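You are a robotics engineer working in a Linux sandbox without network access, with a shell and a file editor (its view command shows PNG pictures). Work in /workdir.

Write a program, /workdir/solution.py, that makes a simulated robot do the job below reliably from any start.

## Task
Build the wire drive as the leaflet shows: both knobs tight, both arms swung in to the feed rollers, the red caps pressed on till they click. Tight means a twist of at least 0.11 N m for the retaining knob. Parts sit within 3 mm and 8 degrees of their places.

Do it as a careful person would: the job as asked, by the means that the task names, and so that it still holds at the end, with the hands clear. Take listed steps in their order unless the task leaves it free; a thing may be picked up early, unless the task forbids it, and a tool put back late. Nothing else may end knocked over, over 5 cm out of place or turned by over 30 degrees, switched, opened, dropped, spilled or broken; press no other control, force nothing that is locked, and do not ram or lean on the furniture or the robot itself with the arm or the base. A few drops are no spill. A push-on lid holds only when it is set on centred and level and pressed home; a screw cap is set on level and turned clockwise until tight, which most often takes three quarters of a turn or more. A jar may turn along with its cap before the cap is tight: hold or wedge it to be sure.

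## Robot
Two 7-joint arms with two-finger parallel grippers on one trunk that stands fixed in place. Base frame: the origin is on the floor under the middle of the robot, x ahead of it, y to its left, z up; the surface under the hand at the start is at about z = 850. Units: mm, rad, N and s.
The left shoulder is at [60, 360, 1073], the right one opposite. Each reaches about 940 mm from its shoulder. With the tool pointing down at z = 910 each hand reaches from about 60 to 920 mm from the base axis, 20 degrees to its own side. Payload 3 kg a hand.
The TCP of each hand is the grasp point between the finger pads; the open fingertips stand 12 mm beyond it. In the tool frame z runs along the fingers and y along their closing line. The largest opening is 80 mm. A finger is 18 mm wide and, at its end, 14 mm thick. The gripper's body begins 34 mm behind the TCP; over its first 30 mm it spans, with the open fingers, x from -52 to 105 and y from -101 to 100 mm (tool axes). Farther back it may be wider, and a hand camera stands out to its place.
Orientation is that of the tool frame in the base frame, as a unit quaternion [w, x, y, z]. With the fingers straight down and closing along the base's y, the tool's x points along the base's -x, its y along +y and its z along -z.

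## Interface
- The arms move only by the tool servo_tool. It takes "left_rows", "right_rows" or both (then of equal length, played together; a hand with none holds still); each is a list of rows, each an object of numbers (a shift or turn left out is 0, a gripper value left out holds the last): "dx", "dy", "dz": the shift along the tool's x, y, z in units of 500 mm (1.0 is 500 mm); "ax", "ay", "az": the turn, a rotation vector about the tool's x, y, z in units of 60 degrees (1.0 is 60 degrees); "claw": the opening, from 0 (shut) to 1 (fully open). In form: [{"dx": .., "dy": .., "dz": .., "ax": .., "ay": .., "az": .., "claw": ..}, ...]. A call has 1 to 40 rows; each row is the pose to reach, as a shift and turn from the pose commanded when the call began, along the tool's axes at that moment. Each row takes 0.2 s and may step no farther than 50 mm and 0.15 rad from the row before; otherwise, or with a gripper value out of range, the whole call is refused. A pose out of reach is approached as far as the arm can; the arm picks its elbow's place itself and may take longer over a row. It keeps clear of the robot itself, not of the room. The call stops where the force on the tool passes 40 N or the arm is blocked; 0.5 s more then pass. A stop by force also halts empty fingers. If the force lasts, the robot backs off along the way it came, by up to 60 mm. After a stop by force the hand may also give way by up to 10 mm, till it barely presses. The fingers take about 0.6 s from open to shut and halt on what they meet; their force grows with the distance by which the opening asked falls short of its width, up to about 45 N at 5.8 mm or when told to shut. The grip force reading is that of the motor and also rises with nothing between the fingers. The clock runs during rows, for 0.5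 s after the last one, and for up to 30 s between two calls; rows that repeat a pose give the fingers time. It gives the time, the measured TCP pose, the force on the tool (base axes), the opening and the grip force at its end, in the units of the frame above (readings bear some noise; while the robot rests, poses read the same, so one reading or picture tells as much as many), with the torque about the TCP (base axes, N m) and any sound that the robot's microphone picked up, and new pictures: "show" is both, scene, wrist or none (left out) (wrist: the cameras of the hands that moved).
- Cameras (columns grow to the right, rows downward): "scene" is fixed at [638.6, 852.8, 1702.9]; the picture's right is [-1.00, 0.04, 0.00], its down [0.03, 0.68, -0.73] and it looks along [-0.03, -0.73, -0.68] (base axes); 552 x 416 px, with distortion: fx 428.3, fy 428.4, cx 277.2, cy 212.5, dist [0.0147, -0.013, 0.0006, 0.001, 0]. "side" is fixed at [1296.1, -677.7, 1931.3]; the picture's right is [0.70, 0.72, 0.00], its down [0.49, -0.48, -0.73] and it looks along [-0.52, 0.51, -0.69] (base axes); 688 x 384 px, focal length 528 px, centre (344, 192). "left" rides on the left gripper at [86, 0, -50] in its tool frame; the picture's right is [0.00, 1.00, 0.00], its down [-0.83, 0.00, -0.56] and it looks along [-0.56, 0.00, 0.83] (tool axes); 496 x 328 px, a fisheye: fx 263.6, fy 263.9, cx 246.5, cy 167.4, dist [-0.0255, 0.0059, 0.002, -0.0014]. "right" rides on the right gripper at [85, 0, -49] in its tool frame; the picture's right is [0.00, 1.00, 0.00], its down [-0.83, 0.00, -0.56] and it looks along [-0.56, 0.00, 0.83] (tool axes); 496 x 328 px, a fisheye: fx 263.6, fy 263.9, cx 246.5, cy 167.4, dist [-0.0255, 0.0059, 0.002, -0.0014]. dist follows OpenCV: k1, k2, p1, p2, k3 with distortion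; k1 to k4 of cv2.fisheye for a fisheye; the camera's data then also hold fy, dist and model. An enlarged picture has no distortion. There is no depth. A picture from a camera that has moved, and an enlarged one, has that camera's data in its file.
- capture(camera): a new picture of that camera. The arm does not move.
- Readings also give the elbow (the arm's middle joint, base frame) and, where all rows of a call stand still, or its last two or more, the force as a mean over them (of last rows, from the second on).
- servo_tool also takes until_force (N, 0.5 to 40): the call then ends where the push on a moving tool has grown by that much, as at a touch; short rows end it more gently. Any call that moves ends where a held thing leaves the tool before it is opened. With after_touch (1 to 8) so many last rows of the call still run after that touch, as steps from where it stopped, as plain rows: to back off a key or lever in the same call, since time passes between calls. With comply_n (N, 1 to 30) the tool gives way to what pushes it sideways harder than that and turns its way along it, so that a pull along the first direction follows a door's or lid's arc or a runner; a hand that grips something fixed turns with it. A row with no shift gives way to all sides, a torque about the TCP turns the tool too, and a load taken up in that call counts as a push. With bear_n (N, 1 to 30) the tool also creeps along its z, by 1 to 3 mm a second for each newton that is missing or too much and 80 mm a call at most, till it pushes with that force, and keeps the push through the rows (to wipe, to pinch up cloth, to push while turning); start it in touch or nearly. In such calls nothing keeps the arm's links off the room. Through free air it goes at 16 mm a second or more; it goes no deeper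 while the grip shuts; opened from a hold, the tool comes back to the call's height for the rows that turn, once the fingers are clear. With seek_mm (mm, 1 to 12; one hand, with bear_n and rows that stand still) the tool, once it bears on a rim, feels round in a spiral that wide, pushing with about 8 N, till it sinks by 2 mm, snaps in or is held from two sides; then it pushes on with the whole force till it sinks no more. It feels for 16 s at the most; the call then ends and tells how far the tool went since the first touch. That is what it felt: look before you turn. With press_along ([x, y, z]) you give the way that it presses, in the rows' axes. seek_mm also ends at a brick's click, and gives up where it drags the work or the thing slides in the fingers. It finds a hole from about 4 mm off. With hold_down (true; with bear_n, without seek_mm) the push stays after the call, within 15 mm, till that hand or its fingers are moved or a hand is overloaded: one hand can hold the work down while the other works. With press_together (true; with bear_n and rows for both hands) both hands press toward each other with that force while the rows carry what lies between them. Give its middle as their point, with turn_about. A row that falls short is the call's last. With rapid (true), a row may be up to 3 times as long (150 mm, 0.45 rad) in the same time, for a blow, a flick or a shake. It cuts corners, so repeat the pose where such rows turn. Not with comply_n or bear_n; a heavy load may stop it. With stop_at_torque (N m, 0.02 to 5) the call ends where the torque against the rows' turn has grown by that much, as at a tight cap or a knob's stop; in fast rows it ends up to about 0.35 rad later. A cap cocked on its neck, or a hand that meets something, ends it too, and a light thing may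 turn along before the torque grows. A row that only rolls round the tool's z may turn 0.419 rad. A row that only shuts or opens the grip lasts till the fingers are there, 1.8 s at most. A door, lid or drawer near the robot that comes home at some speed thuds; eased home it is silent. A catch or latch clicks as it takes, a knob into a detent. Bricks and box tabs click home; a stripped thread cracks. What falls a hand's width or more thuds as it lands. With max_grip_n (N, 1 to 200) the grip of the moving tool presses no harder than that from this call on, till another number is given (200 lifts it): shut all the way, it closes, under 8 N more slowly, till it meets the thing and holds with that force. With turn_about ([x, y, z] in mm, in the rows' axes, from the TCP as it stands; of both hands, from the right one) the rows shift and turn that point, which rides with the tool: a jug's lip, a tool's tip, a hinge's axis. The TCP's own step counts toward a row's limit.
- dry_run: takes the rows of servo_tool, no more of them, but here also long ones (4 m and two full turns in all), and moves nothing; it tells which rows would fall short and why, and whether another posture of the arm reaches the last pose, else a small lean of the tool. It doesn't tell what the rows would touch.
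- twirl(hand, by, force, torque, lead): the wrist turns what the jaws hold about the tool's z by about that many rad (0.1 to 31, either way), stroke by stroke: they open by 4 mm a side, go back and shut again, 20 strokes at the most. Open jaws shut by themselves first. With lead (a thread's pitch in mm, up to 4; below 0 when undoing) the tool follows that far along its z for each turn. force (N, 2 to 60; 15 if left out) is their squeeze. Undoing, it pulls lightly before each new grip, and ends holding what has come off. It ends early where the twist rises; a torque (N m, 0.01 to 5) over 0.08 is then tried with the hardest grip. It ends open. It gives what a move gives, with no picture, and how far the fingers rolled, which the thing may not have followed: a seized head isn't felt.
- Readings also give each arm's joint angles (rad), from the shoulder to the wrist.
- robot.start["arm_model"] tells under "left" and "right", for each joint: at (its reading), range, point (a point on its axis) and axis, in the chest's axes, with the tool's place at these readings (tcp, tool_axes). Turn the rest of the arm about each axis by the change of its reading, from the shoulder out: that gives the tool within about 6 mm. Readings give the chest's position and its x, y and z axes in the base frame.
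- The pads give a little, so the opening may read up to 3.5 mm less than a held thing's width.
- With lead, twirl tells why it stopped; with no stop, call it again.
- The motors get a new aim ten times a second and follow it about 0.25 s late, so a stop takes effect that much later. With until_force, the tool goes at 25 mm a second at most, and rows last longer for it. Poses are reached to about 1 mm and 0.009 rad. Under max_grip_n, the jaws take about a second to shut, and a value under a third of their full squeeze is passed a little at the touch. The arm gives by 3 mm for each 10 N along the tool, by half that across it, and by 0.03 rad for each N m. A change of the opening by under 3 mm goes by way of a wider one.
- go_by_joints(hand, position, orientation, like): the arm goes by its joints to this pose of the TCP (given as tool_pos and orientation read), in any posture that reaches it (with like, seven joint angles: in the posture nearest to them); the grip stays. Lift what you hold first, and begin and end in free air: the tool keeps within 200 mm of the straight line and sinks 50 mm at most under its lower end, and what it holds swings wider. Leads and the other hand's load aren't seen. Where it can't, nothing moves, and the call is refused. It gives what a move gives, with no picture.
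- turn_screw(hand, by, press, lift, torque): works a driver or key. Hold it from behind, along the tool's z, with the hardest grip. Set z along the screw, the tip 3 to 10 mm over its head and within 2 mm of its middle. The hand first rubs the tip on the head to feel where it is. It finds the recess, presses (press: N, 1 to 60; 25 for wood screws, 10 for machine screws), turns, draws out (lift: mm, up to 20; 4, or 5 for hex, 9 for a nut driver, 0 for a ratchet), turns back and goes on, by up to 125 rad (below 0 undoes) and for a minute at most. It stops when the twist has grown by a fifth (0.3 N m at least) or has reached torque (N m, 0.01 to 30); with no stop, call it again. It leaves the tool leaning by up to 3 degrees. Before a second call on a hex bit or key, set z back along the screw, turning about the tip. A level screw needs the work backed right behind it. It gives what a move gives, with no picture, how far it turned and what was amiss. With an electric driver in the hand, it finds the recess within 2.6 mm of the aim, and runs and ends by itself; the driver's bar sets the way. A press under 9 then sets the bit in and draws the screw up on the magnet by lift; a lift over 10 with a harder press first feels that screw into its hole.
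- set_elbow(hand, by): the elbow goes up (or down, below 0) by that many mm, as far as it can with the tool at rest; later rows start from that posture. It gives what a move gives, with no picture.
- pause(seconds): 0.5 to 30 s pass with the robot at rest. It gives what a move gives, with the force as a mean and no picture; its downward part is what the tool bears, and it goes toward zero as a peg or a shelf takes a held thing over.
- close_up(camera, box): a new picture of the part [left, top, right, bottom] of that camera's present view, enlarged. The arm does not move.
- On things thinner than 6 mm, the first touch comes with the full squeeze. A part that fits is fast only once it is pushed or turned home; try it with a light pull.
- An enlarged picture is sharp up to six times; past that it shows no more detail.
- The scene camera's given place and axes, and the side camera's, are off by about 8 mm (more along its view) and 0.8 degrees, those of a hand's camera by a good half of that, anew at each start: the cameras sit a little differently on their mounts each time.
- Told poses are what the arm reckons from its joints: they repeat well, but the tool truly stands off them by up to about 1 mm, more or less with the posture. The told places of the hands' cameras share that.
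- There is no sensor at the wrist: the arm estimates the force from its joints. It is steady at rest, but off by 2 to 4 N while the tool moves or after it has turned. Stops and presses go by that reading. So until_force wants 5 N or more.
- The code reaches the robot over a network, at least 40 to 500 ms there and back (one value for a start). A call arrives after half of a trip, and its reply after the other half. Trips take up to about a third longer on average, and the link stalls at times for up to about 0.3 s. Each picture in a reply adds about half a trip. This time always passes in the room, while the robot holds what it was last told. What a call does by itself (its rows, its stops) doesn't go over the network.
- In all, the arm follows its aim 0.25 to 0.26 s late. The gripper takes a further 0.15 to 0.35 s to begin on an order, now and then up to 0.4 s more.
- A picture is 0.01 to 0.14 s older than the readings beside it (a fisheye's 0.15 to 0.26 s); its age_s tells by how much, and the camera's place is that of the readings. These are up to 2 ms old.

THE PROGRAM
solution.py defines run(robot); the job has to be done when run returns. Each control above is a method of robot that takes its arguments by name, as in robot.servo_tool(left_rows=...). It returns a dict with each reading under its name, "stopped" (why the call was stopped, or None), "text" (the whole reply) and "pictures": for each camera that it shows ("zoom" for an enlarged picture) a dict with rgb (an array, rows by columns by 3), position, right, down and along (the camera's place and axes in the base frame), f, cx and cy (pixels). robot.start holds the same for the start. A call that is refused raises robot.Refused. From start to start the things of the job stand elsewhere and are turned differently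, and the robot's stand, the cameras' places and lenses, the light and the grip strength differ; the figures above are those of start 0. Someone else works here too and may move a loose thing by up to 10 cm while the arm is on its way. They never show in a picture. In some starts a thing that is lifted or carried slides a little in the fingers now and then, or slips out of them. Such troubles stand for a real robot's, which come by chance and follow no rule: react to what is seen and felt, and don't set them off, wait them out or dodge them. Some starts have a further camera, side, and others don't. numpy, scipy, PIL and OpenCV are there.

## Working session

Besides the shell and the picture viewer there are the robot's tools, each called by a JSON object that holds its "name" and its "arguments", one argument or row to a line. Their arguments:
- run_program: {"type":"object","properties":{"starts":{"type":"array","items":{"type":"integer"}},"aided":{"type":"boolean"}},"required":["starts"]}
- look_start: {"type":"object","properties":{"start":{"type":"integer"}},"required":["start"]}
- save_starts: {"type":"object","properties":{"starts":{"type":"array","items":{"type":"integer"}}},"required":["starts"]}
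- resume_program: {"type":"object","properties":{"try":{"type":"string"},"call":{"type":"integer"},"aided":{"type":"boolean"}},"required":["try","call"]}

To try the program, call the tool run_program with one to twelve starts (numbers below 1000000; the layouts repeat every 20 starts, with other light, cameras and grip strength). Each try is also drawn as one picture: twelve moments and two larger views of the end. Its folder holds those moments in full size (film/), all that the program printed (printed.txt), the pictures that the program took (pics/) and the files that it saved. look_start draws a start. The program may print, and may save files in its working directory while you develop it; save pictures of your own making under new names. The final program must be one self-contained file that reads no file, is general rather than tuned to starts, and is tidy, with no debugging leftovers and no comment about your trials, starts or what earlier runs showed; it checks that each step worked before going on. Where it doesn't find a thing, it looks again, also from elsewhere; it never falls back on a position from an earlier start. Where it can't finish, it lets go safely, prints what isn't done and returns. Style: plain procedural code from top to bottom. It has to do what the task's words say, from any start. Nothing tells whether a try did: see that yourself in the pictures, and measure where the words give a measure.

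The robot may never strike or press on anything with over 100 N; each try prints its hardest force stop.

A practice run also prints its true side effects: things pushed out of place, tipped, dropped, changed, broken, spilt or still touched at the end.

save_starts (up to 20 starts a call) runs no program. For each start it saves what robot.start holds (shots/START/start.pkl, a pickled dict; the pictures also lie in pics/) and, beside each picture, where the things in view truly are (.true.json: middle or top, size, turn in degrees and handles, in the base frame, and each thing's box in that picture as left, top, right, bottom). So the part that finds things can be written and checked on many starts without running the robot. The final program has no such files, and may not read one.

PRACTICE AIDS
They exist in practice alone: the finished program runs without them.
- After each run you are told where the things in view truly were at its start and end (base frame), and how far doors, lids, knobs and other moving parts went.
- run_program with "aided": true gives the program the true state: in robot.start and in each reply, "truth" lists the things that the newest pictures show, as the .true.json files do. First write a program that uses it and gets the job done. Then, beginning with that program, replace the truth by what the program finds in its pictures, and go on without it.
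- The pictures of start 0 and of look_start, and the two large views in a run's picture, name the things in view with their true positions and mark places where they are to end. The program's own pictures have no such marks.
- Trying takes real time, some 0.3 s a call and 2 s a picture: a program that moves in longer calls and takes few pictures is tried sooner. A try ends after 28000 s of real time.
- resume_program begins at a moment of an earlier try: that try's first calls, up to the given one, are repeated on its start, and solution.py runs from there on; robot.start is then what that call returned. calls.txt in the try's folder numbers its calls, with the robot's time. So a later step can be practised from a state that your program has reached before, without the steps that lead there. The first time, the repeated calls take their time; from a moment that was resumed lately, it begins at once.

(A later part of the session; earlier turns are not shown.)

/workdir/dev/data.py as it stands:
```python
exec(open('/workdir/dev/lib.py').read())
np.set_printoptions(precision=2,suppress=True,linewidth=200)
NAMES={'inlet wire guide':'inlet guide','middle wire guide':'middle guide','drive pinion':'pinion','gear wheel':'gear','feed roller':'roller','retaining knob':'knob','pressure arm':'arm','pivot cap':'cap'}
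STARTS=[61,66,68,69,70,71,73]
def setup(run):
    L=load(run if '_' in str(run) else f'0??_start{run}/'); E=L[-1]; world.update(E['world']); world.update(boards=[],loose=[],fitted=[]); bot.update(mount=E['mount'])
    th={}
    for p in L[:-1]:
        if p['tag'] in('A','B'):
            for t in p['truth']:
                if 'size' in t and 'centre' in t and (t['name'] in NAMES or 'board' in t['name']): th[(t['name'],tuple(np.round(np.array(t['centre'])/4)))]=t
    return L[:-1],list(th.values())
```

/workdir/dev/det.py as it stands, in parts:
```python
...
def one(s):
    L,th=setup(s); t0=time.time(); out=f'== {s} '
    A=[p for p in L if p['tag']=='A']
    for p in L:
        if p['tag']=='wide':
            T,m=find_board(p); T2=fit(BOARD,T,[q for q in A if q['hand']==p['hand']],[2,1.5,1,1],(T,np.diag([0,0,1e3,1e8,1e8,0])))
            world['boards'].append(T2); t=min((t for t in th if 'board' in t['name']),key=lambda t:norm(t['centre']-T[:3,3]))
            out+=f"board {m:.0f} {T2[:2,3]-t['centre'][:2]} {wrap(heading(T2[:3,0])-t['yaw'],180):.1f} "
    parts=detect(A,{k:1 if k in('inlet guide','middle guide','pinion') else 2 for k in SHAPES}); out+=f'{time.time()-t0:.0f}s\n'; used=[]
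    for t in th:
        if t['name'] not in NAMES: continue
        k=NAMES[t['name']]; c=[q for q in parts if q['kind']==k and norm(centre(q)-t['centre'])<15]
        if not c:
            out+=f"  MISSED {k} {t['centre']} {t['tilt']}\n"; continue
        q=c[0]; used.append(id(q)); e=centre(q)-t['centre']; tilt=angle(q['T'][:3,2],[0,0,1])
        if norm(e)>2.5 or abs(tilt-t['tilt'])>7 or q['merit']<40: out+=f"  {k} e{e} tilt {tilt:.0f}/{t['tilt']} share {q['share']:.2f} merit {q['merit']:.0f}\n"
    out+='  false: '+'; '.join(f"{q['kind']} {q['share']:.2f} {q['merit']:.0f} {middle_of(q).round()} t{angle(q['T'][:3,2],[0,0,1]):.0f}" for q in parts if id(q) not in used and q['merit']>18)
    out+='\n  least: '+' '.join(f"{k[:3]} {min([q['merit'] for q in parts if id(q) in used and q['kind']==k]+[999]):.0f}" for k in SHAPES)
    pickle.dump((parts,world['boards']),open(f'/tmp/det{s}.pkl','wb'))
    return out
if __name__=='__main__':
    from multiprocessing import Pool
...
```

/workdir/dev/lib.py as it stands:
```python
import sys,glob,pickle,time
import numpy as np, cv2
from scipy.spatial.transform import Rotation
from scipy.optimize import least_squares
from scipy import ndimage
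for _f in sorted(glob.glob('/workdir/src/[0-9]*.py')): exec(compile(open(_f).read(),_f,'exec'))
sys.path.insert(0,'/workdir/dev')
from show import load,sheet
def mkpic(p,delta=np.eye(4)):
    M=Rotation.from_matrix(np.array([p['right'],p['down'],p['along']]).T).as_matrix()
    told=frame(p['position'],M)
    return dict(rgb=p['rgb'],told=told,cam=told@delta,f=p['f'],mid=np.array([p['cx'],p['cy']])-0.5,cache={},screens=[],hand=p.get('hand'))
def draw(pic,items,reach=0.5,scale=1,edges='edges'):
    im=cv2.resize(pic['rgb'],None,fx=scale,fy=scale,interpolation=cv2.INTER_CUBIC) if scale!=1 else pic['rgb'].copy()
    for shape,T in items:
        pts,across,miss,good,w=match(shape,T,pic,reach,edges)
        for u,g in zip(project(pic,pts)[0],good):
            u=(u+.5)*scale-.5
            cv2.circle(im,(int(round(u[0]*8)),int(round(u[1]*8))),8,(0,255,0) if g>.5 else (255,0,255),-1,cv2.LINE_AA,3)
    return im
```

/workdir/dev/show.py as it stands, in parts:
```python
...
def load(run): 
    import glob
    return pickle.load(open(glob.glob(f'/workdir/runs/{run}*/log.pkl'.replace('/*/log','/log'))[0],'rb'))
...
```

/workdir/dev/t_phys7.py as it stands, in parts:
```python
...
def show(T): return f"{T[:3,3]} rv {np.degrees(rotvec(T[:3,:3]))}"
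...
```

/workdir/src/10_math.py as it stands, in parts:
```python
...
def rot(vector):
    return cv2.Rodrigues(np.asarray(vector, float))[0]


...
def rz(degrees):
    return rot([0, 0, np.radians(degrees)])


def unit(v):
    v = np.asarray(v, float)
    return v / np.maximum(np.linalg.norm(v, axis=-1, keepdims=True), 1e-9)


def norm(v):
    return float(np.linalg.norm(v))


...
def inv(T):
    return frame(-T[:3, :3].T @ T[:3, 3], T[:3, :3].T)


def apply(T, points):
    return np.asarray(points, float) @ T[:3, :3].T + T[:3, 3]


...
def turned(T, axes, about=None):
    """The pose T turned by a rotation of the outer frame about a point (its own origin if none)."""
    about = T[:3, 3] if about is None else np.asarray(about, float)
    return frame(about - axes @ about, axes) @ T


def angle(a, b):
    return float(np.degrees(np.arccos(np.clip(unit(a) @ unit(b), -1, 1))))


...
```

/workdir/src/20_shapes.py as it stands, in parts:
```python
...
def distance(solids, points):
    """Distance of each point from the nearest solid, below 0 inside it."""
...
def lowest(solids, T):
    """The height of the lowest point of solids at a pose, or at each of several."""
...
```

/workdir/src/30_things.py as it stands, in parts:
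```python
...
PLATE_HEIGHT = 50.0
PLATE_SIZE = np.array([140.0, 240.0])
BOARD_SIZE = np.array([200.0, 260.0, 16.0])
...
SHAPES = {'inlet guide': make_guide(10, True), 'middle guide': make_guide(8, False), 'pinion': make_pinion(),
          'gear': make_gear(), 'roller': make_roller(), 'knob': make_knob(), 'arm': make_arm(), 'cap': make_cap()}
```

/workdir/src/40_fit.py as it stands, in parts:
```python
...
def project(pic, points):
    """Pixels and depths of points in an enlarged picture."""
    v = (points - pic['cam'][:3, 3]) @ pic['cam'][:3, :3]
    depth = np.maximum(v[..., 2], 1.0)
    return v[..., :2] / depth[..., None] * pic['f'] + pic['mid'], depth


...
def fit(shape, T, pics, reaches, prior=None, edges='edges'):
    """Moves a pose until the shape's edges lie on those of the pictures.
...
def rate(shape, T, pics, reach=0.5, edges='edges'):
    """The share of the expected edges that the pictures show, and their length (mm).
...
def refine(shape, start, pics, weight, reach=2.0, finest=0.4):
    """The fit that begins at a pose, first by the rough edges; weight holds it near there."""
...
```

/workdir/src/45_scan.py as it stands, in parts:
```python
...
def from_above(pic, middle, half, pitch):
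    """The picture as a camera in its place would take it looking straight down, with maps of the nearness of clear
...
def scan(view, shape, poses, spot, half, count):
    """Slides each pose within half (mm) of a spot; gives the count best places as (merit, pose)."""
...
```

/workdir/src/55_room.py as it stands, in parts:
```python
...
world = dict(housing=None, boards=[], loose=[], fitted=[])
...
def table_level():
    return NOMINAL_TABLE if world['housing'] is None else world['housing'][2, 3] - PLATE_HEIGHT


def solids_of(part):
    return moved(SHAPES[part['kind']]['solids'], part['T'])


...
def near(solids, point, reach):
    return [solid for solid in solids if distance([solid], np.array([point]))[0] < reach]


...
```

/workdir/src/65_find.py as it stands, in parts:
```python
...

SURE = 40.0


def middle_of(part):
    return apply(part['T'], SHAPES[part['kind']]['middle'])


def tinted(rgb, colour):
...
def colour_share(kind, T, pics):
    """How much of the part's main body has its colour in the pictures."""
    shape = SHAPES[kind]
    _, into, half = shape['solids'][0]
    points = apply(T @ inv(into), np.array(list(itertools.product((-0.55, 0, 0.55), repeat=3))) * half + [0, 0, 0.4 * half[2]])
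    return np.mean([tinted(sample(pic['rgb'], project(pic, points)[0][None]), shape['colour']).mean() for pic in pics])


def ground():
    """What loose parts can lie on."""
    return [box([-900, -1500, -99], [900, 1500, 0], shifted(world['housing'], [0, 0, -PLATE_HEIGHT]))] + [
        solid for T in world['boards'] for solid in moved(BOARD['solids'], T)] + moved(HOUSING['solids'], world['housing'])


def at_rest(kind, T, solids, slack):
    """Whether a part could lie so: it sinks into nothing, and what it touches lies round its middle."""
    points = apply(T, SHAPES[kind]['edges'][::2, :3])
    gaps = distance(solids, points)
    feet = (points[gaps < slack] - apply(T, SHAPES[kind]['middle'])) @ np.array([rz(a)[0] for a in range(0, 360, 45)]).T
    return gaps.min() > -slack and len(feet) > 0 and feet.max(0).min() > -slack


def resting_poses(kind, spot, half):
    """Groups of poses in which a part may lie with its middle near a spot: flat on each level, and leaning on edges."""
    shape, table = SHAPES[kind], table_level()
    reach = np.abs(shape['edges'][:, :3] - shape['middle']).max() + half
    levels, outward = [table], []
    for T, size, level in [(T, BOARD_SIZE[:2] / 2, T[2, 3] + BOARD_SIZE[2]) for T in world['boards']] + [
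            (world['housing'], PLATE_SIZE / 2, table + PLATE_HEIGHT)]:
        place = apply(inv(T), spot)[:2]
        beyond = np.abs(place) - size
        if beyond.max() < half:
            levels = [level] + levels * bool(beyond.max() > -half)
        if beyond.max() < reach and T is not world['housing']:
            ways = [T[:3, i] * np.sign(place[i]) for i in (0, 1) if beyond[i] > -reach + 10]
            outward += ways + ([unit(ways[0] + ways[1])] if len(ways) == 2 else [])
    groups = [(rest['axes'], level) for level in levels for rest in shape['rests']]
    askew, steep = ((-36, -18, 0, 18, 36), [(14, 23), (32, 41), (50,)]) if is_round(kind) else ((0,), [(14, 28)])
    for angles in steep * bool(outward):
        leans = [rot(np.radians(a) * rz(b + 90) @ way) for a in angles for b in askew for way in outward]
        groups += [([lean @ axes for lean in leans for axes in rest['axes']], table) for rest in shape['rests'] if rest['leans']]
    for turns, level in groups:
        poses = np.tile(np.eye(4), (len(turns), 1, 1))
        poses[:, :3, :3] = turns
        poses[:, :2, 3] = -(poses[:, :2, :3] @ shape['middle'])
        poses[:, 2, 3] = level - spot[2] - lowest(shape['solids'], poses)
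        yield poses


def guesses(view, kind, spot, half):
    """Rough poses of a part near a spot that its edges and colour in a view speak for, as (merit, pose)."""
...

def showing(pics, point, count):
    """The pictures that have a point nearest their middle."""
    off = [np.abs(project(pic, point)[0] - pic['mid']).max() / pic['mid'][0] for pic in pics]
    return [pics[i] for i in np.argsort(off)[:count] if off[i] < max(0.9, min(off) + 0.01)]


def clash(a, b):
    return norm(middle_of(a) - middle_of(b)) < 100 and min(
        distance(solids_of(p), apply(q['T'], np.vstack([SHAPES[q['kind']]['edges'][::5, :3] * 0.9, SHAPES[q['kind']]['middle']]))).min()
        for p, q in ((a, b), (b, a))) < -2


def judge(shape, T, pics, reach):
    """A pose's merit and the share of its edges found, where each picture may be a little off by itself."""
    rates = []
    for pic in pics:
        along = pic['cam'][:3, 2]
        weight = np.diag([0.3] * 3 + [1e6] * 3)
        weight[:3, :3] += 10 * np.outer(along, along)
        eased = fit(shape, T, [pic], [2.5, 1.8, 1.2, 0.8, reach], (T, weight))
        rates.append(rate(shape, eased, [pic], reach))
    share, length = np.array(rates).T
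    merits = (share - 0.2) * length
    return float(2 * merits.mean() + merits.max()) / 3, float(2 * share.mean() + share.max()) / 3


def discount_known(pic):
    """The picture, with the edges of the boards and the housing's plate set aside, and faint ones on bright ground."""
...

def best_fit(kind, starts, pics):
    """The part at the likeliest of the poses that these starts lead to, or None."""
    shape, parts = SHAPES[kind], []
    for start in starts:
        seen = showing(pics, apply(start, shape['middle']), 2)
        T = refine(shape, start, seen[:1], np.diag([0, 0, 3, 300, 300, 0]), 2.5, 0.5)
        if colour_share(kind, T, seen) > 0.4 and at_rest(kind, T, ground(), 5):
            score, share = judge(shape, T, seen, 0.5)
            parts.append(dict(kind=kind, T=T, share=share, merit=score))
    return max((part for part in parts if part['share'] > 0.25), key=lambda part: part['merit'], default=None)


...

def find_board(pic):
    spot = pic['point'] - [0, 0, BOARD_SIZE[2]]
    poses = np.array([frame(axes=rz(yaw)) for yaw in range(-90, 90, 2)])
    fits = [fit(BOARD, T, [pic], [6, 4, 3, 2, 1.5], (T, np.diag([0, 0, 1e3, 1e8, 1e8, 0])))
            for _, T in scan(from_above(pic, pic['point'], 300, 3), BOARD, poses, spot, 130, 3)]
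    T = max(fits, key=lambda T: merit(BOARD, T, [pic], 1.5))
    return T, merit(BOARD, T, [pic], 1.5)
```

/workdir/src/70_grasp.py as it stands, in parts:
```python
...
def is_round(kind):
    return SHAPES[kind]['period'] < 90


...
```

```bash
cd /workdir && export OMP_NUM_THREADS=1 OPENBLAS_NUM_THREADS=1; cat > dev/why.py <<'E'
exec(open('/workdir/dev/data.py').read())
for s,kind,c in eval(sys.argv[1]):
    L,th=setup(s); world['boards']=pickle.load(open(f'/tmp/det{s}.pkl','rb'))[1]
    A=[discount_known(p) for p in L if p['tag']=='A']; c=np.array(c,float); sh=SHAPES[kind]; G=[]
    for pic in showing(A,c,3):
        view=from_above(pic,pic['point'],150,1.2)
        for x,y in itertools.product((-60,0,60),repeat=2):
            spot=pic['point']+[x,y,0]
            if np.abs(spot-c)[:2].max()<45: G+=[(sc,T,pic) for sc,T in guesses(view,kind,spot,33) if norm((apply(T,sh['middle'])-c)[:2])<14]
    for sc,T,pic in sorted(G,key=lambda g:-g[0])[:10]:
        seen=showing(A,c,2); F=refine(sh,T,seen[:1],np.diag([0,0,3,300,300,0]),2.5,.5)
        print(s,kind,round(sc),(c-pic['point'])[:2].round(),(apply(T,sh['middle'])-c).round(1),T[:3,2],'->',(apply(F,sh['middle'])-c).round(1),F[:3,2],round(rate(sh,F,seen[:1])[0],2),np.round(judge(sh,F,seen,.5),2),at_rest(kind,F,ground(),5))
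E
python3 dev/why.py "[(61,'pinion',[472,319,869]),(70,'gear',[633,387,863]),(61,'cap',[444,-423,860])]"
```

```text
61 pinion 65 [36. -7.] [-3.6 -2.1  2.2] [0. 0. 1.] -> [-3.3 -1.2  2. ] [ 0.04 -0.01  1.  ] 0.07 [-55.3    0.07] False
61 pinion 65 [36. -7.] [ 1.  -4.5 -4.9] [-0.42  0.32  0.85] -> [ 2.1 -5.3 -4.9] [-0.4   0.31  0.86] 0.08 [-47.9    0.08] False
61 pinion 62 [36. -7.] [-1.5 -4.6 -1.2] [ 0.22 -0.32 -0.92] -> [-1.8 -5.1 -1.1] [ 0.22 -0.34 -0.91] 0.09 [-42.08   0.08] False
61 pinion 59 [36. -7.] [-8.1 -2.9 12.2] [ 0. -0. -1.] -> [-9.4 -1.4 12.2] [-0.   -0.02 -1.  ] 0.06 [-50.18   0.06] False
61 pinion 57 [36. -7.] [-8.  -2.9 12.2] [ 0. -0. -1.] -> [-9.4 -1.4 12.2] [-0.   -0.02 -1.  ] 0.06 [-50.29   0.06] False
61 pinion 53 [36. -7.] [-3.4 -2.1  2.2] [0. 0. 1.] -> [-2.9 -1.4  2.3] [-0.02  0.01  1.  ] 0.05 [-57.18   0.06] True
61 pinion 46 [36. -7.] [-2.1 -3.4 -0.9] [ 0.42 -0.32 -0.85] -> [-3.9 -2.4 -1. ] [ 0.42 -0.35 -0.83] 0.08 [-47.01   0.07] True
61 pinion 42 [36. -7.] [-4.5 -6.8 -4.9] [0.18 0.5  0.85] -> [-5.6 -6.3 -4.7] [0.09 0.47 0.88] 0.08 [-61.29   0.07] True
61 pinion 40 [36. -7.] [-1.6 -2.3 -1.6] [ 0.43 -0.63 -0.64] -> [-3.7 -3.  -1.9] [ 0.41 -0.63 -0.66] 0.12 [-35.81   0.11] True
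61 pinion 36 [36. -7.] [-3.1 -1.1 -1.6] [ 0.33 -0.69 -0.64] -> [-4.4 -2.8 -1.7] [ 0.33 -0.66 -0.67] 0.07 [-48.66   0.09] True
70 gear 71 [-83.  10.] [ 0.2  0.5 -2.7] [-0.17  0.17  0.97] -> [ 2.3 -0.9 -2.8] [-0.1   0.2   0.97] 0.13 [-36.14   0.11] True
70 gear 57 [-83.  10.] [-0.2  1.9 -7.5] [0. 0. 1.] -> [ 1.   1.5 -7.5] [-0.02  0.04  1.  ] 0.06 [-49.51   0.06] True
70 gear 44 [-83.  10.] [ 0.8 -2.1  6.4] [-0.13  0.75  0.64] -> [-1.  -2.4  5.8] [-0.14  0.77  0.62] 0.08 [-73.01   0.05] False
70 gear 44 [97. 11.] [-3.7 -2.3  0.1] [0.17 0.35 0.92] -> [-0.1 -1.4  0.1] [0.1  0.37 0.92] 0.14 [-35.95   0.12] True
70 gear 38 [97. 11.] [-3.4 -1.4  6.4] [-0.55  0.53  0.64] -> [-0.5 -2.5  6.5] [-0.54  0.51  0.67] 0.07 [-69.75   0.05] True
70 gear 30 [97. 11.] [-8.1 -8.4  6.4] [0.34 0.69 0.64] -> [-5.7 -9.3  6.2] [0.35 0.71 0.62] 0.07 [-71.67   0.05] True
70 gear 30 [97. 11.] [-10.4  -3.4  -7.5] [0. 0. 1.] -> [-9.3 -4.8 -7.4] [-0.01  0.04  1.  ] 0.06 [-58.75   0.05] False
70 gear 28 [97. 11.] [-12.   -4.7  -2.7] [-0.04  0.24  0.97] -> [-10.5  -6.1  -2.7] [-0.07  0.28  0.96] 0.07 [-62.     0.05] True
70 gear 9 [-83.  10.] [  0.7 -11.4   8. ] [ 0. -1.  0.] -> [  0.8 -11.5   8.2] [ 0.   -1.    0.03] 0.07 [-69.85   0.05] True
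70 gear 9 [-83.  10.] [  1.  -11.3  24.1] [ 0. -1.  0.] -> [  0.5 -10.7  24.1] [ 0.04 -1.   -0.  ] 0.03 [-61.38   0.06] True
61 cap 33 [ 7. 71.] [ 0.6 -0.2  2.8] [-0.73 -0.22  0.64] -> [ 1.3 -1.2  2.5] [-0.81 -0.04  0.58] 0.22 [-2.85  0.18] True
61 cap 31 [ 7. 71.] [ 1.8 -1.4  1.8] [ 0.77 -0.01 -0.64] -> [ 2.7 -1.2  2.2] [ 0.78  0.06 -0.63] 0.18 [-4.38  0.17] True
61 cap 31 [  7. -89.] [-0.8  0.5  2.6] [-0.62  0.21  0.75] -> [ 0.1 -0.2  2.6] [-0.66  0.11  0.75] 0.09 [-18.21   0.07] True
61 cap 28 [ 7. 71.] [-0.6 -1.4 -0.1] [ 0.19 -0.15 -0.97] -> [ 0.5 -1.8 -0. ] [ 0.15 -0.22 -0.96] 0.2 [-3.54  0.17] True
61 cap 28 [ 7. 71.] [ 0.6 -0.2  2.6] [-0.63 -0.19  0.75] -> [ 1.2 -1.3  2.6] [-0.67 -0.07  0.74] 0.14 [-10.55   0.13] True
61 cap 27 [ 7. 71.] [ 1.8 -0.2  1.6] [ 0.63  0.19 -0.75] -> [ 2.7 -1.2  2.2] [ 0.69  0.08 -0.72] 0.19 [-4.21  0.17] True
61 cap 27 [ 7. 71.] [ 3.1 -1.3 -0. ] [ 0.98 -0.17  0.  ] -> [ 2.8 -0.9  0.6] [ 1.   -0.07  0.04] 0.23 [2.53 0.22] True
61 cap 26 [ 7. 71.] [-0.6 -1.4  0.2] [-0.23  0.08  0.97] -> [-0.7 -1.6  0.1] [-0.28  0.1   0.95] 0.14 [-11.84   0.11] True
61 cap 26 [  7. -89.] [ 0.4  0.3 -0. ] [-0.98  0.17  0.  ] -> [-0.1 -0.7  0.8] [-1.    0.06  0.05] 0.56 [47.16  0.61] True
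61 cap 24 [  7. -89.] [0.4 1.7 1.6] [ 0.66 -0.01 -0.75] -> [0.3 1.9 1.4] [ 0.63  0.07 -0.77] 0.06 [-18.25   0.06] True
```

```bash
cd /workdir && python3 - <<'E'
s=open('src/65_find.py').read()
a=s.index("def resting_poses("); b=s.index("def showing(")
s=s[:a]+'''def leanings(steepest, step):
    """Turns that lean a thing every way, about step degrees apart, in three bands of steepness."""
    return [[rot(np.radians(a) * rz(b)[:, 0]) for a in band for b in np.linspace(0, 360, round(360 * np.sin(np.radians(a)) / step), False)]
            for band in np.array_split(np.arange(step, steepest, step), 3)]


def resting_poses(kind, spot, half, fine):
    """Groups of poses in which a part may lie with its middle near a spot: flat on each level, and leaning."""
    shape, table = SHAPES[kind], table_level()
    reach = np.abs(shape['edges'][:, :3] - shape['middle']).max() + half
    levels, outward = [table], []
    for T, size, level in [(T, BOARD_SIZE[:2] / 2, T[2, 3] + BOARD_SIZE[2]) for T in world['boards']] + [
            (world['housing'], PLATE_SIZE / 2, table + PLATE_HEIGHT)]:
        place = apply(inv(T), spot)[:2]
        beyond = np.abs(place) - size
        if beyond.max() < half:
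            levels = [level] + levels * bool(beyond.max() > -half)
        if beyond.max() < reach and T is not world['housing']:
            ways = [T[:3, i] * np.sign(place[i]) for i in (0, 1) if beyond[i] > -reach + 10]
            outward += ways + ([unit(ways[0] + ways[1])] if len(ways) == 2 else [])
    if fine:
        bands = leanings(58, 7) if is_round(kind) else leanings(40, 13)
    else:
        askew, steep = ((-30, 0, 30), (14, 23, 32, 41, 50)) if is_round(kind) else ((0,), (14, 28))
        bands = [[rot(np.radians(a) * rz(b + 90) @ way) for a in steep for b in askew for way in outward]] * bool(outward)
    spins = [rz(shape['period'] * k / 3) for k in range(3 if fine and 0 < shape['period'] < 90 else 1)]
    groups = [(rest['axes'], level) for level in levels for rest in shape['rests']]
    groups += [([lean @ axes for lean in leans for axes in rest['axes']], table if outward else levels[0])
               for leans in bands for rest in shape['rests'] if rest['leans']]
    for turns, level in groups:
        poses = np.tile(np.eye(4), (len(turns) * len(spins), 1, 1))
        poses[:, :3, :3] = [axes @ spin for axes in turns for spin in spins]
        poses[:, :2, 3] = -(poses[:, :2, :3] @ shape['middle'])
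        poses[:, 2, 3] = level - spot[2] - lowest(shape['solids'], poses)
        yield poses


def guesses(view, kind, spot, half, fine=False):
    """Rough poses of a part near a spot that its edges and colour in a view speak for, as (merit, pose)."""
    shape, found = SHAPES[kind], []
    u, v = project(view, spot)[0].astype(int)
    n = int((half + (45 if kind == 'arm' else 10)) * view['f'] / (view['cam'][2, 3] - spot[2]))
    if tinted(view['rgb'][max(v - n, 0):v + n:4, max(u - n, 0):u + n:4], shape['colour']).sum() > 20:
        solids = near(ground(), spot, half + 90)
        pattern = shape['edges' if fine and 0 < shape['period'] < 90 else 'pattern']
        for poses in resting_poses(kind, spot, half, fine):
            found += [(score, T) for score, T in scan(view, dict(shape, pattern=pattern), poses, spot, half, 1 if fine else 2)
                      if score > 5 and colour_share(kind, T, [view]) > 0.4 and (fine or at_rest(kind, T, solids, 6))]
    return found


'''+s[b:]
a=s.index("def find_board(")
s=s[:a]+'''def examine(kind, pics, spot, half):
    """The part of that kind that close pictures show within half (mm) of a spot, or None."""
    shape, fits = SHAPES[kind], []
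    pics = [discount_known(pic) for pic in pics]
    for pic in pics:
        found = guesses(from_above(pic, spot, 1.2 * pic['radius'], 0.9), kind, spot, half, True)
        for _, start in sorted(found, key=lambda guess: -guess[0])[:8]:
            T = refine(shape, start, [pic], np.diag([0, 0, 3, 300, 300, 0]), 1.5, 0.5)
            fits.append((judge(shape, T, pics, 0.5)[0], T))
    if not fits:
        return None
    best = max(fits, key=lambda fit: fit[0])[1]
    starts = [best] + [best @ turned(np.eye(4), flip @ rz(a), shape['middle']) for flip in shape['flips'] for a in (0, 180)[:1 + (shape['period'] > 90)]]
    fits = [refine(shape, start, pics, np.diag([0, 0, 1, 100, 100, 0]), 1.5, 0.6) for start in starts]
    (score, share), T = max(((judge(shape, T, pics, 0.5), T) for T in fits), key=lambda fit: fit[0])
    return dict(kind=kind, T=T, merit=score, share=share)


'''+s[a:]
open('src/65_find.py','w').write(s)
E
cat > dev/exa.py <<'E'
exec(open('/workdir/dev/data.py').read())
cv2.setNumThreads(1)
def centre(part):
    k=part['kind']; return apply(part['T'],{'inlet guide':[9,0,15],'middle guide':[0,0,15],'arm':[29.5,0,12],'pinion':[0,0,10],'knob':[0,0,9]}.get(k,SHAPES[k]['middle']))
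def one(s):
    L,th=setup(s); out=f'== {s}\n'; world['boards']=pickle.load(open(f'/tmp/det{s}.pkl','rb'))[1]; C={}
    for p in L:
        if p['tag'].startswith('C '): C.setdefault((p['tag'][2:],tuple(p['point'].round(1))),[]).append(p)
    for (k,c),pics in C.items():
        t=min((t for t in th if NAMES.get(t['name'])==k),key=lambda t:norm(np.subtract(t['centre'],c))); t0=time.time()
        q=examine(k,pics,np.array(c),14)
        if q is None: out+=f'  NONE {k} {c}\n'; continue
        e=centre(q)-t['centre']; tilt=angle(q['T'][:3,2],[0,0,1])
        out+=f"  {'!!' if norm(e)>3 or abs(tilt-t['tilt'])>7 else '  '}{k[:5]:5} e{e.round(1)} t{tilt:.0f}/{t['tilt']} s{q['share']:.2f} m{q['merit']:.0f} {time.time()-t0:.0f}s"
        if '-x' in sys.argv and SHAPES[k]['colour']=='grey':
            for o in 'gear','roller','knob','pinion':
                if o!=k: r=examine(o,pics,np.array(c),14); out+=f" {o[:3]} {r['share']:.2f}/{r['merit']:.0f}" if r else ''
        out+='\n'
    return out
if __name__=='__main__':
    from multiprocessing import Pool
    for o in Pool(2).imap(one,[int(a) for a in sys.argv[1:] if a[0]!='-'] or STARTS): print(o,end='',flush=True)
E
export OMP_NUM_THREADS=1 OPENBLAS_NUM_THREADS=1; time python3 dev/exa.py
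```

```text
== 61
    rolle e[-0.5 -0.3  0.8] t1/0 s0.61 m138 1s
    knob  e[-0.1 -0.3 -0. ] t1/0 s0.60 m101 1s
    cap   e[ 0.3 -0.3  0.2] t87/88 s0.81 m64 1s
    arm   e[-0.2 -1.1 -0.7] t1/0 s0.54 m191 1s
    knob  e[ 0.  -0.7  0.4] t1/0 s0.63 m107 1s
    middl e[ 0.1 -0.7  0.2] t1/0 s0.83 m82 1s
    rolle e[-0.2 -0.6  0.5] t2/0 s0.69 m165 1s
    gear  e[-0.5 -0.1  1.5] t1/0 s0.70 m188 1s
    cap   e[-0.3 -0.5  1. ] t0/0 s0.86 m90 1s
    gear  e[ 0.  -0.3  0.7] t44/44 s0.63 m190 1s
    arm   e[-0.3 -0.2  0.7] t2/0 s0.50 m165 1s
    inlet e[-0.2  0.2  1.5] t0/0 s0.58 m80 1s
    pinio e[-0.4 -0.5  1.7] t36/37 s0.51 m134 1s
== 66
    knob  e[-0.4 -0.1  1.2] t180/180 s0.53 m133 1s
    rolle e[-0.5 -0.6  1.1] t31/31 s0.65 m142 1s
    cap   e[-0.3 -0.6  2.2] t1/0 s0.67 m64 1s
    middl e[-0.7 -0.4  1.3] t90/90 s0.80 m93 2s
    arm   e[-0.6 -0.2  0.9] t1/0 s0.53 m178 1s
    knob  e[-0.3 -0.5  1.2] t3/0 s0.49 m73 1s
    rolle e[-0.2 -0.7  1.2] t2/0 s0.65 m154 1s
    pinio e[-0.2 -0.7  1.3] t0/0 s0.73 m214 1s
    inlet e[-0.6 -0.3  1.7] t0/0 s0.74 m116 1s
    gear  e[-0.2  0.2  1. ] t49/49 s0.50 m146 1s
    cap   e[ 0.3 -0.1  1.8] t0/0 s0.77 m79 1s
    gear  e[ 0.3 -0.1  0.5] t0/0 s0.69 m180 1s
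    arm   e[-0.5 -0.4  0.9] t0/0 s0.57 m206 1s
== 68
    knob  e[-0.3  0.4  0.9] t90/90 s0.56 m82 1s
    knob  e[0.4 0.7 0.6] t3/0 s0.51 m77 1s
    rolle e[ 0.6 -0.   0.9] t46/46 s0.63 m121 1s
    cap   e[-0.3  0.2  1.2] t1/0 s0.58 m53 1s
    arm   e[0.4 0.8 0.3] t0/0 s0.58 m208 1s
    rolle e[0.  0.4 0.7] t1/0 s0.67 m159 1s
    middl e[-0.   0.5  1. ] t1/0 s0.64 m72 1s
    pinio e[0.4 0.2 0.7] t0/0 s0.75 m224 1s
    gear  e[ 0.2 -0.2  0.5] t42/43 s0.58 m179 1s
    gear  e[-0.3  0.6  1.4] t0/0 s0.66 m172 1s
    arm   e[ 0.2  0.5 -0.5] t0/0 s0.57 m208 1s
    inlet e[0.1 0.2 0.6] t0/0 s0.71 m94 1s
    cap   e[0.2 0.2 0.5] t0/0 s0.87 m92 1s
== 69
    middl e[ 0.2 -0.4  0.9] t90/90 s0.82 m101 1s
    knob  e[-0.5  0.5  1.4] t3/0 s0.54 m83 1s
    cap   e[-0.6  0.1  1.3] t178/180 s0.70 m63 1s
    rolle e[-0.2  0.1  1.2] t1/0 s0.66 m157 1s
    arm   e[0.2 0.4 1.1] t2/0 s0.49 m162 1s
    knob  e[-0.3 -0.1  0.5] t2/0 s0.51 m78 1s
    rolle e[-0.4 -0.1  1.2] t2/0 s0.65 m153 1s
    arm   e[-0.  -0.7  0.3] t0/0 s0.57 m207 1s
    cap   e[-0.1 -0.1  0.6] t0/0 s0.68 m66 1s
    inlet e[-0.4 -0.1  0.2] t1/0 s0.57 m79 1s
    gear  e[-0.3  0.1  0.8] t0/0 s0.69 m183 1s
    gear  e[-0.2  0.1  0.6] t27/27 s0.68 m185 1s
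    pinio e[-0.6  0.2  0.5] t1/0 s0.59 m158 1s
== 70
    rolle e[-0.1  0.4  1.2] t27/28 s0.63 m137 1s
    knob  e[-0.3 -0.2  1.4] t2/0 s0.59 m97 1s
    middl e[ 0.  -0.3 -0.9] t0/0 s0.58 m56 1s
    arm   e[-0.1 -0.8 -0.4] t1/0 s0.53 m184 1s
    knob  e[ 0.6 -0.4  0.5] t1/0 s0.54 m84 1s
    cap   e[-0.6  0.1  0.4] t179/180 s0.80 m75 1s
    rolle e[-0.  -0.2  0.4] t1/0 s0.75 m189 1s
    pinio e[ 0.7 -0.4 -0.3] t41/41 s0.55 m164 1s
    cap   e[ 0.9 -0.9  0.2] t1/0 s0.74 m74 1s
    inlet e[ 0.9 -1.  -0.2] t1/0 s0.68 m87 1s
    arm   e[ 1.  -1.1 -0.2] t1/0 s0.64 m246 1s
    gear  e[ 1.1 -0.6 -0.1] t1/0 s0.72 m193 1s
    gear  e[ 0.7 -0.5 -0.2] t25/25 s0.65 m164 1s
== 71
    middl e[-0.   0.2  1.4] t90/90 s0.83 m124 1s
    knob  e[-0.4 -0.2  2. ] t90/90 s0.64 m102 1s
    rolle e[ 0.3 -0.1  0.4] t1/0 s0.61 m139 1s
    rolle e[-0.1 -0.1  1.5] t2/0 s0.52 m109 1s
    cap   e[0.3 0.  0.2] t0/0 s0.70 m69 1s
    arm   e[0.3 0.  2. ] t26/26 s0.56 m198 1s
    knob  e[-0.  -0.2  1.2] t2/0 s0.53 m82 1s
    gear  e[0.1 0.5 1.8] t0/0 s0.65 m168 1s
    inlet e[-0.1  0.7  1.7] t90/90 s0.74 m107 1s
    pinio e[0.4 1.  2.1] t0/0 s0.70 m200 1s
    arm   e[-0.5  0.6  0.7] t1/0 s0.52 m174 1s
    cap   e[0.3 0.  0.7] t0/0 s0.66 m62 1s
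    gear  e[-0.   1.2  1.7] t0/0 s0.69 m181 1s
== 73
    knob  e[-0.1  0.2  1.7] t179/180 s0.48 m113 1s
    arm   e[-0.3  0.   2.2] t16/15 s0.51 m164 1s
    rolle e[-0.  -0.2  1.5] t2/0 s0.54 m115 1s
    middl e[ 0.2 -0.1 -0.4] t0/0 s0.52 m53 1s
    rolle e[-0.  -0.1  1.1] t1/0 s0.70 m167 1s
    cap   e[ 0.  -0.4  2.3] t0/0 s0.80 m82 1s
    knob  e[-0.1 -0.1  1.3] t2/0 s0.47 m67 1s
    pinio e[-0.1 -0.4  0.7] t0/0 s0.73 m212 1s
    gear  e[ 0.1 -0.2  0.8] t39/39 s0.53 m155 1s
    inlet e[ 0.2 -0.6 -0.2] t0/0 s0.69 m106 1s
    gear  e[-0.4  0.2  0.7] t0/0 s0.70 m187 1s
    arm   e[ 0.1 -0.5  0.2] t1/0 s0.51 m172 1s
    cap   e[ 0.6 -0.  -1.1] t90/90 s0.78 m70 1s
real	0m54.603s
user	1m33.201s
sys	0m1.592s
```

```bash
cd /workdir && export OMP_NUM_THREADS=1 OPENBLAS_NUM_THREADS=1; time python3 dev/exa.py -x 61 66 70 73 | grep -v "cap\|arm\|inlet\|middl" | cut -c5-10,28-
```

```text
1
rolle  t1/0 s0.61 m138 1s kno 0.11/-23 pin 0.08/-54
knob   t1/0 s0.60 m101 1s rol 0.16/-13
knob   t1/0 s0.63 m107 1s rol 0.16/-14 pin 0.05/-67
rolle  t2/0 s0.69 m165 1s gea 0.06/-59 kno 0.19/-2 pin 0.11/-39
gear   t1/0 s0.70 m188 1s rol 0.10/-30 kno 0.08/-28 pin 0.17/-13
gear   t44/44 s0.63 m190 1s rol 0.08/-32 kno 0.08/-28 pin 0.18/-11
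pinio  t36/37 s0.51 m134 1s gea 0.07/-51 rol 0.06/-28 kno 0.13/-16
6
knob   t180/180 s0.53 m133 1s gea 0.10/-48 rol 0.15/-15 pin 0.10/-47
rolle  t31/31 s0.65 m142 1s gea 0.06/-67 kno 0.25/8 pin 0.09/-50
knob   t3/0 s0.49 m73 1s gea 0.05/-73 rol 0.14/-19 pin 0.07/-58
rolle  t2/0 s0.65 m154 1s kno 0.19/-3 pin 0.09/-49
pinio  t0/0 s0.73 m214 1s gea 0.19/-3 rol 0.10/-32 kno 0.12/-19
gear   t49/49 s0.50 m146 1s rol 0.12/-19 kno 0.09/-23 pin 0.20/-0
gear   t0/0 s0.69 m180 1s rol 0.12/-26 kno 0.08/-28 pin 0.13/-23
0
rolle  t27/28 s0.63 m137 1s gea 0.10/-47 kno 0.22/1 pin 0.10/-46
knob   t2/0 s0.59 m97 1s rol 0.11/-27
knob   t1/0 s0.54 m84 1s rol 0.12/-26 pin 0.06/-63
rolle  t1/0 s0.75 m189 1s gea 0.07/-53 kno 0.16/-10 pin 0.10/-44
pinio  t41/41 s0.55 m164 1s gea 0.13/-33 rol 0.15/-17 kno 0.09/-24
gear   t1/0 s0.72 m193 1s rol 0.06/-30 kno 0.06/-30 pin 0.10/-36
gear   t25/25 s0.65 m164 1s rol 0.07/-28 kno 0.08/-28 pin 0.19/-4
3
knob   t179/180 s0.48 m113 1s gea 0.07/-60 rol 0.16/-14 pin 0.08/-50
rolle  t2/0 s0.54 m115 1s kno 0.14/-15
rolle  t1/0 s0.70 m167 1s gea 0.08/-54 kno 0.22/2 pin 0.07/-58
knob   t2/0 s0.47 m67 1s gea 0.05/-68 rol 0.15/-17 pin 0.08/-57
pinio  t0/0 s0.73 m212 1s gea 0.18/-9 rol 0.11/-30 kno 0.11/-22
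gear   t39/39 s0.53 m155 1s rol 0.09/-27 kno 0.10/-23 pin 0.26/26
gear   t0/0 s0.70 m187 1s rol 0.12/-25 kno 0.07/-30 pin 0.15/-22
real	1m4.532s
user	2m3.084s
sys	0m2.032s
```

```bash
cd /workdir && python3 - <<'E'
s=open('src/65_find.py').read()
a=s.index("def best_fit("); b=s.index("def find_board(")
s=s[:a]+'''def examine(kind, pics, spot, half):
    """The likeliest part of that kind within half (mm) of a spot in pictures, or None."""
    shape, fits = SHAPES[kind], []
    pics = [discount_known(pic) for pic in pics]
    solids = near(ground(), spot, half + 90) + [solid for part in world['loose'] + world['fitted'] for solid in solids_of(part)
                                                if half + 8 < norm(middle_of(part)[:2] - spot[:2]) < 150]

    def as_part(T):
        score, share = judge(shape, T, pics, 0.5)
        doubt = (1 if at_rest(kind, T, solids, 5) else 0.5) * (1 if colour_share(kind, T, pics) > 0.4 else 0.3)
        return dict(kind=kind, T=T, merit=min(score, score * doubt), share=share)

    for pic in pics:
        found = guesses(from_above(pic, spot, half + (65 if kind == 'arm' else 42), 0.9), kind, spot, half, True)
        for _, start in sorted(found, key=lambda guess: -guess[0])[:8]:
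            fits.append(as_part(refine(shape, start, [pic], np.diag([0, 0, 3, 300, 300, 0]), 1.5, 0.5)))
    if fits:
        best = max(fits, key=lambda part: part['merit'])['T']
        flips = [flip @ rz(a) for flip in shape['flips'] for a in ((0,) if is_round(kind) else (0, 180))]
        starts = [best] + [best @ turned(np.eye(4), flip, shape['middle']) for flip in flips]
        fits = [as_part(refine(shape, start, pics, np.diag([0, 0, 2, 100, 100, 0]), 1.5, 0.6)) for start in starts]
    return max((part for part in fits if part['share'] > 0.3 and part['merit'] > DOUBTFUL), key=lambda part: part['merit'], default=None)


def note(part):
    """Adds a part to the loose ones, unless a surer one takes up its place; drops those whose place it takes."""
    rivals = [other for other in world['loose'] + world['fitted'] if clash(part, other)]
    if all(other.get('merit', np.inf) < part['merit'] for other in rivals):
        for other in rivals:
            forget(other)
        world['loose'].append(part)


def forget(part):
    world['loose'] = [other for other in world['loose'] if other is not part]


def lacking(kind):
    """How many parts of a kind are not yet accounted for."""
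    return COUNT[kind] - sum(part['kind'] == kind and part.get('merit', np.inf) > SURE for part in world['loose'] + world['fitted'])


def detect(pics):
    """Notes the parts not yet accounted for that pictures of the table show."""
    hints = {kind: [] for kind in COUNT if lacking(kind) > 0}
    for pic in pics:
        middle, n = pic['point'], round(pic['radius'] / 45)
        view = from_above(discount_known(pic), middle, 1.15 * pic['radius'], 1.2)
        for x, y, kind in itertools.product(np.arange(n) - (n - 1) / 2, np.arange(n) - (n - 1) / 2, hints):
            hints[kind] += [(score, apply(T, SHAPES[kind]['middle'])) for score, T in guesses(view, kind, middle + [60 * x, 60 * y, 0], 33)]
    for _, kind in itertools.product(range(10), hints):
        taken = [solid for part in world['loose'] + world['fitted'] if part.get('merit', np.inf) > SURE for solid in solids_of(part)]
        left = [hint for hint in hints[kind] if distance(taken, hint[1][None])[0] > 5] if lacking(kind) > 0 else []
        if left:
            place = max(left, key=lambda hint: hint[0])[1]
            hints[kind] = [hint for hint in left if norm(hint[1][:2] - place[:2]) > 12]
            for pic in showing(pics, place, 2):
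                part = examine(kind, [pic], place, 9)
                if part:
                    note(part)
                if not part or part['merit'] > SURE:
                    break


'''+s[b:]
s=s.replace("SURE = 40.0\n","DOUBTFUL, SURE = 18.0, 42.0\nCOUNT = {'arm': 2, 'inlet guide': 1, 'middle guide': 1, 'pinion': 1, 'gear': 2, 'roller': 2, 'knob': 2, 'cap': 2}\n")
s=s.replace("""    return float(2 * merits.mean() + merits.max()) / 3, float(2 * share.mean() + share.max()) / 3
""","""    return float(merits.mean()), float(share.mean())
""").replace("""    share, length = np.array(rates).T
    merits = (share - 0.2) * length
    return float(merits.mean()), float(share.mean())
""","""    share, length = np.array(rates).T
    return float(np.mean((share - 0.2) * length)), float(share.mean())
""")
open('src/65_find.py','w').write(s)
s=open('dev/det.py').read()
s=s.replace("parts=detect(A,{k:1 if k in('inlet guide','middle guide','pinion') else 2 for k in SHAPES})","detect(A); parts=world['loose']")
open('dev/det.py','w').write(s)
E
export OMP_NUM_THREADS=1 OPENBLAS_NUM_THREADS=1; time python3 dev/det.py
```

```text
== 61 board 462 [ 0.78 -0.77] -0.0 board 304 [ 0.71 -0.48] 0.3 29s
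  gear e[-0.46 -0.39  3.03] tilt 1/0 share 0.70 merit 170
  knob e[ 1.09 -1.43  0.72] tilt 8/0 share 0.60 merit 95
  false: 
  least: inl 83 mid 93 pin 85 gea 147 rol 74 kno 91 arm 162 cap 51
== 66 board 334 [ 0.23 -0.81] -0.2 board 384 [ 0.4  -0.23] 0.1 28s
  roller e[-0.96 -0.3   3.96] tilt 9/0 share 0.54 merit 115
  MISSED arm [661.0, -240.0, 878.0] 0
  false: 
  least: inl 93 mid 71 pin 152 gea 102 rol 115 kno 65 arm 224 cap 67
== 68 board 389 [0.38 0.12] 0.0 board 561 [-0.88 -0.06] -0.2 28s
  MISSED roller [643.0, -352.0, 867.0] 46
  MISSED arm [758.0, -210.0, 878.0] 0
  knob e[0.1  1.29 2.19] tilt 3/0 share 0.44 merit 61
  false: roller 0.43 80 [ 739. -204.  878.] t6
  least: inl 103 mid 74 pin 201 gea 119 rol 108 kno 61 arm 172 cap 46
== 69 board 472 [ 0.21 -0.51] 0.1 board 541 [-0.2  -0.26] -0.1 29s
  knob e[-0.78  0.29  2.41] tilt 2/0 share 0.45 merit 63
  cap e[-0.51 -0.45  3.6 ] tilt 179/180 share 0.81 merit 65
  false: 
  least: inl 70 mid 83 pin 147 gea 150 rol 98 kno 62 arm 167 cap 65
== 70 board 531 [-0.29 -0.9 ] 0.5 board 500 [ 0.99 -1.3 ] -1.1 38s
  middle guide e[0.28 0.28 3.22] tilt 62/0 share 0.58 merit 48
  inlet guide e[ 2.25 -3.16 -0.57] tilt 1/0 share 0.69 merit 112
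  gear e[ 0.03 -1.78  1.87] tilt 25/25 share 0.54 merit 154
  knob e[ 0.68 -0.24  0.33] tilt 3/0 share 0.34 merit 36
  false: 
  least: inl 112 mid 48 pin 117 gea 154 rol 119 kno 36 arm 190 cap 59
== 71 board 389 [ 0.1  -1.06] -0.3 board 375 [0.5  0.71] 0.2 29s
  inlet guide e[-1.28  2.05  1.74] tilt 90/90 share 0.53 merit 85
  gear e[0.25 1.19 2.54] tilt 7/0 share 0.76 merit 176
  MISSED roller [553.0, -381.0, 872.0] 0
  gear e[0.23 0.04 2.66] tilt 0/0 share 0.53 merit 120
  MISSED arm [736.0, -277.0, 870.0] 26
  false: roller 0.61 66 [ 757. -266.  869.] t25
  least: inl 85 mid 110 pin 149 gea 120 rol 93 kno 60 arm 178 cap 59
== 73 board 341 [ 0.25 -0.13] -0.0 board 392 [ 0.22 -0.04] -0.5 26s
  cap e[-0.51  0.66  3.09] tilt 1/0 share 0.69 merit 67
  false: 
  least: inl 96 mid 50 pin 184 gea 108 rol 67 kno 47 arm 135 cap 67
real	1m54.544s
user	3m22.929s
sys	0m3.437s
```

```bash
cd /workdir && sed -i 's/for _, kind in itertools.product(range(10), hints):/for kind, _ in itertools.product(hints, range(10)):/' src/65_find.py && export OMP_NUM_THREADS=1 OPENBLAS_NUM_THREADS=1; time python3 dev/det.py | grep -v " e\["
```

```text
== 61 board 462 [ 0.78 -0.77] -0.0 board 304 [ 0.71 -0.48] 0.3 32s
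  false: 
  least: inl 83 mid 93 pin 85 gea 147 rol 74 kno 91 arm 162 cap 51
== 66 board 334 [ 0.23 -0.81] -0.2 board 384 [ 0.4  -0.23] 0.1 32s
  MISSED arm [661.0, -240.0, 878.0] 0
  false: 
  least: inl 93 mid 71 pin 152 gea 102 rol 115 kno 65 arm 224 cap 67
== 68 board 389 [0.38 0.12] 0.0 board 561 [-0.88 -0.06] -0.2 26s
  false: 
  least: inl 103 mid 74 pin 201 gea 119 rol 108 kno 61 arm 172 cap 46
== 69 board 472 [ 0.21 -0.51] 0.1 board 541 [-0.2  -0.26] -0.1 25s
  false: 
  least: inl 70 mid 83 pin 147 gea 150 rol 98 kno 62 arm 167 cap 65
== 70 board 531 [-0.29 -0.9 ] 0.5 board 500 [ 0.99 -1.3 ] -1.1 34s
  false: 
  least: inl 112 mid 48 pin 117 gea 154 rol 119 kno 36 arm 190 cap 59
== 71 board 389 [ 0.1  -1.06] -0.3 board 375 [0.5  0.71] 0.2 28s
  false: 
  least: inl 85 mid 110 pin 149 gea 120 rol 79 kno 60 arm 178 cap 59
== 73 board 341 [ 0.25 -0.13] -0.0 board 392 [ 0.22 -0.04] -0.5 24s
  false: 
  least: inl 96 mid 50 pin 184 gea 108 rol 67 kno 47 arm 135 cap 67
real	1m51.013s
user	3m16.072s
sys	0m3.699s
```

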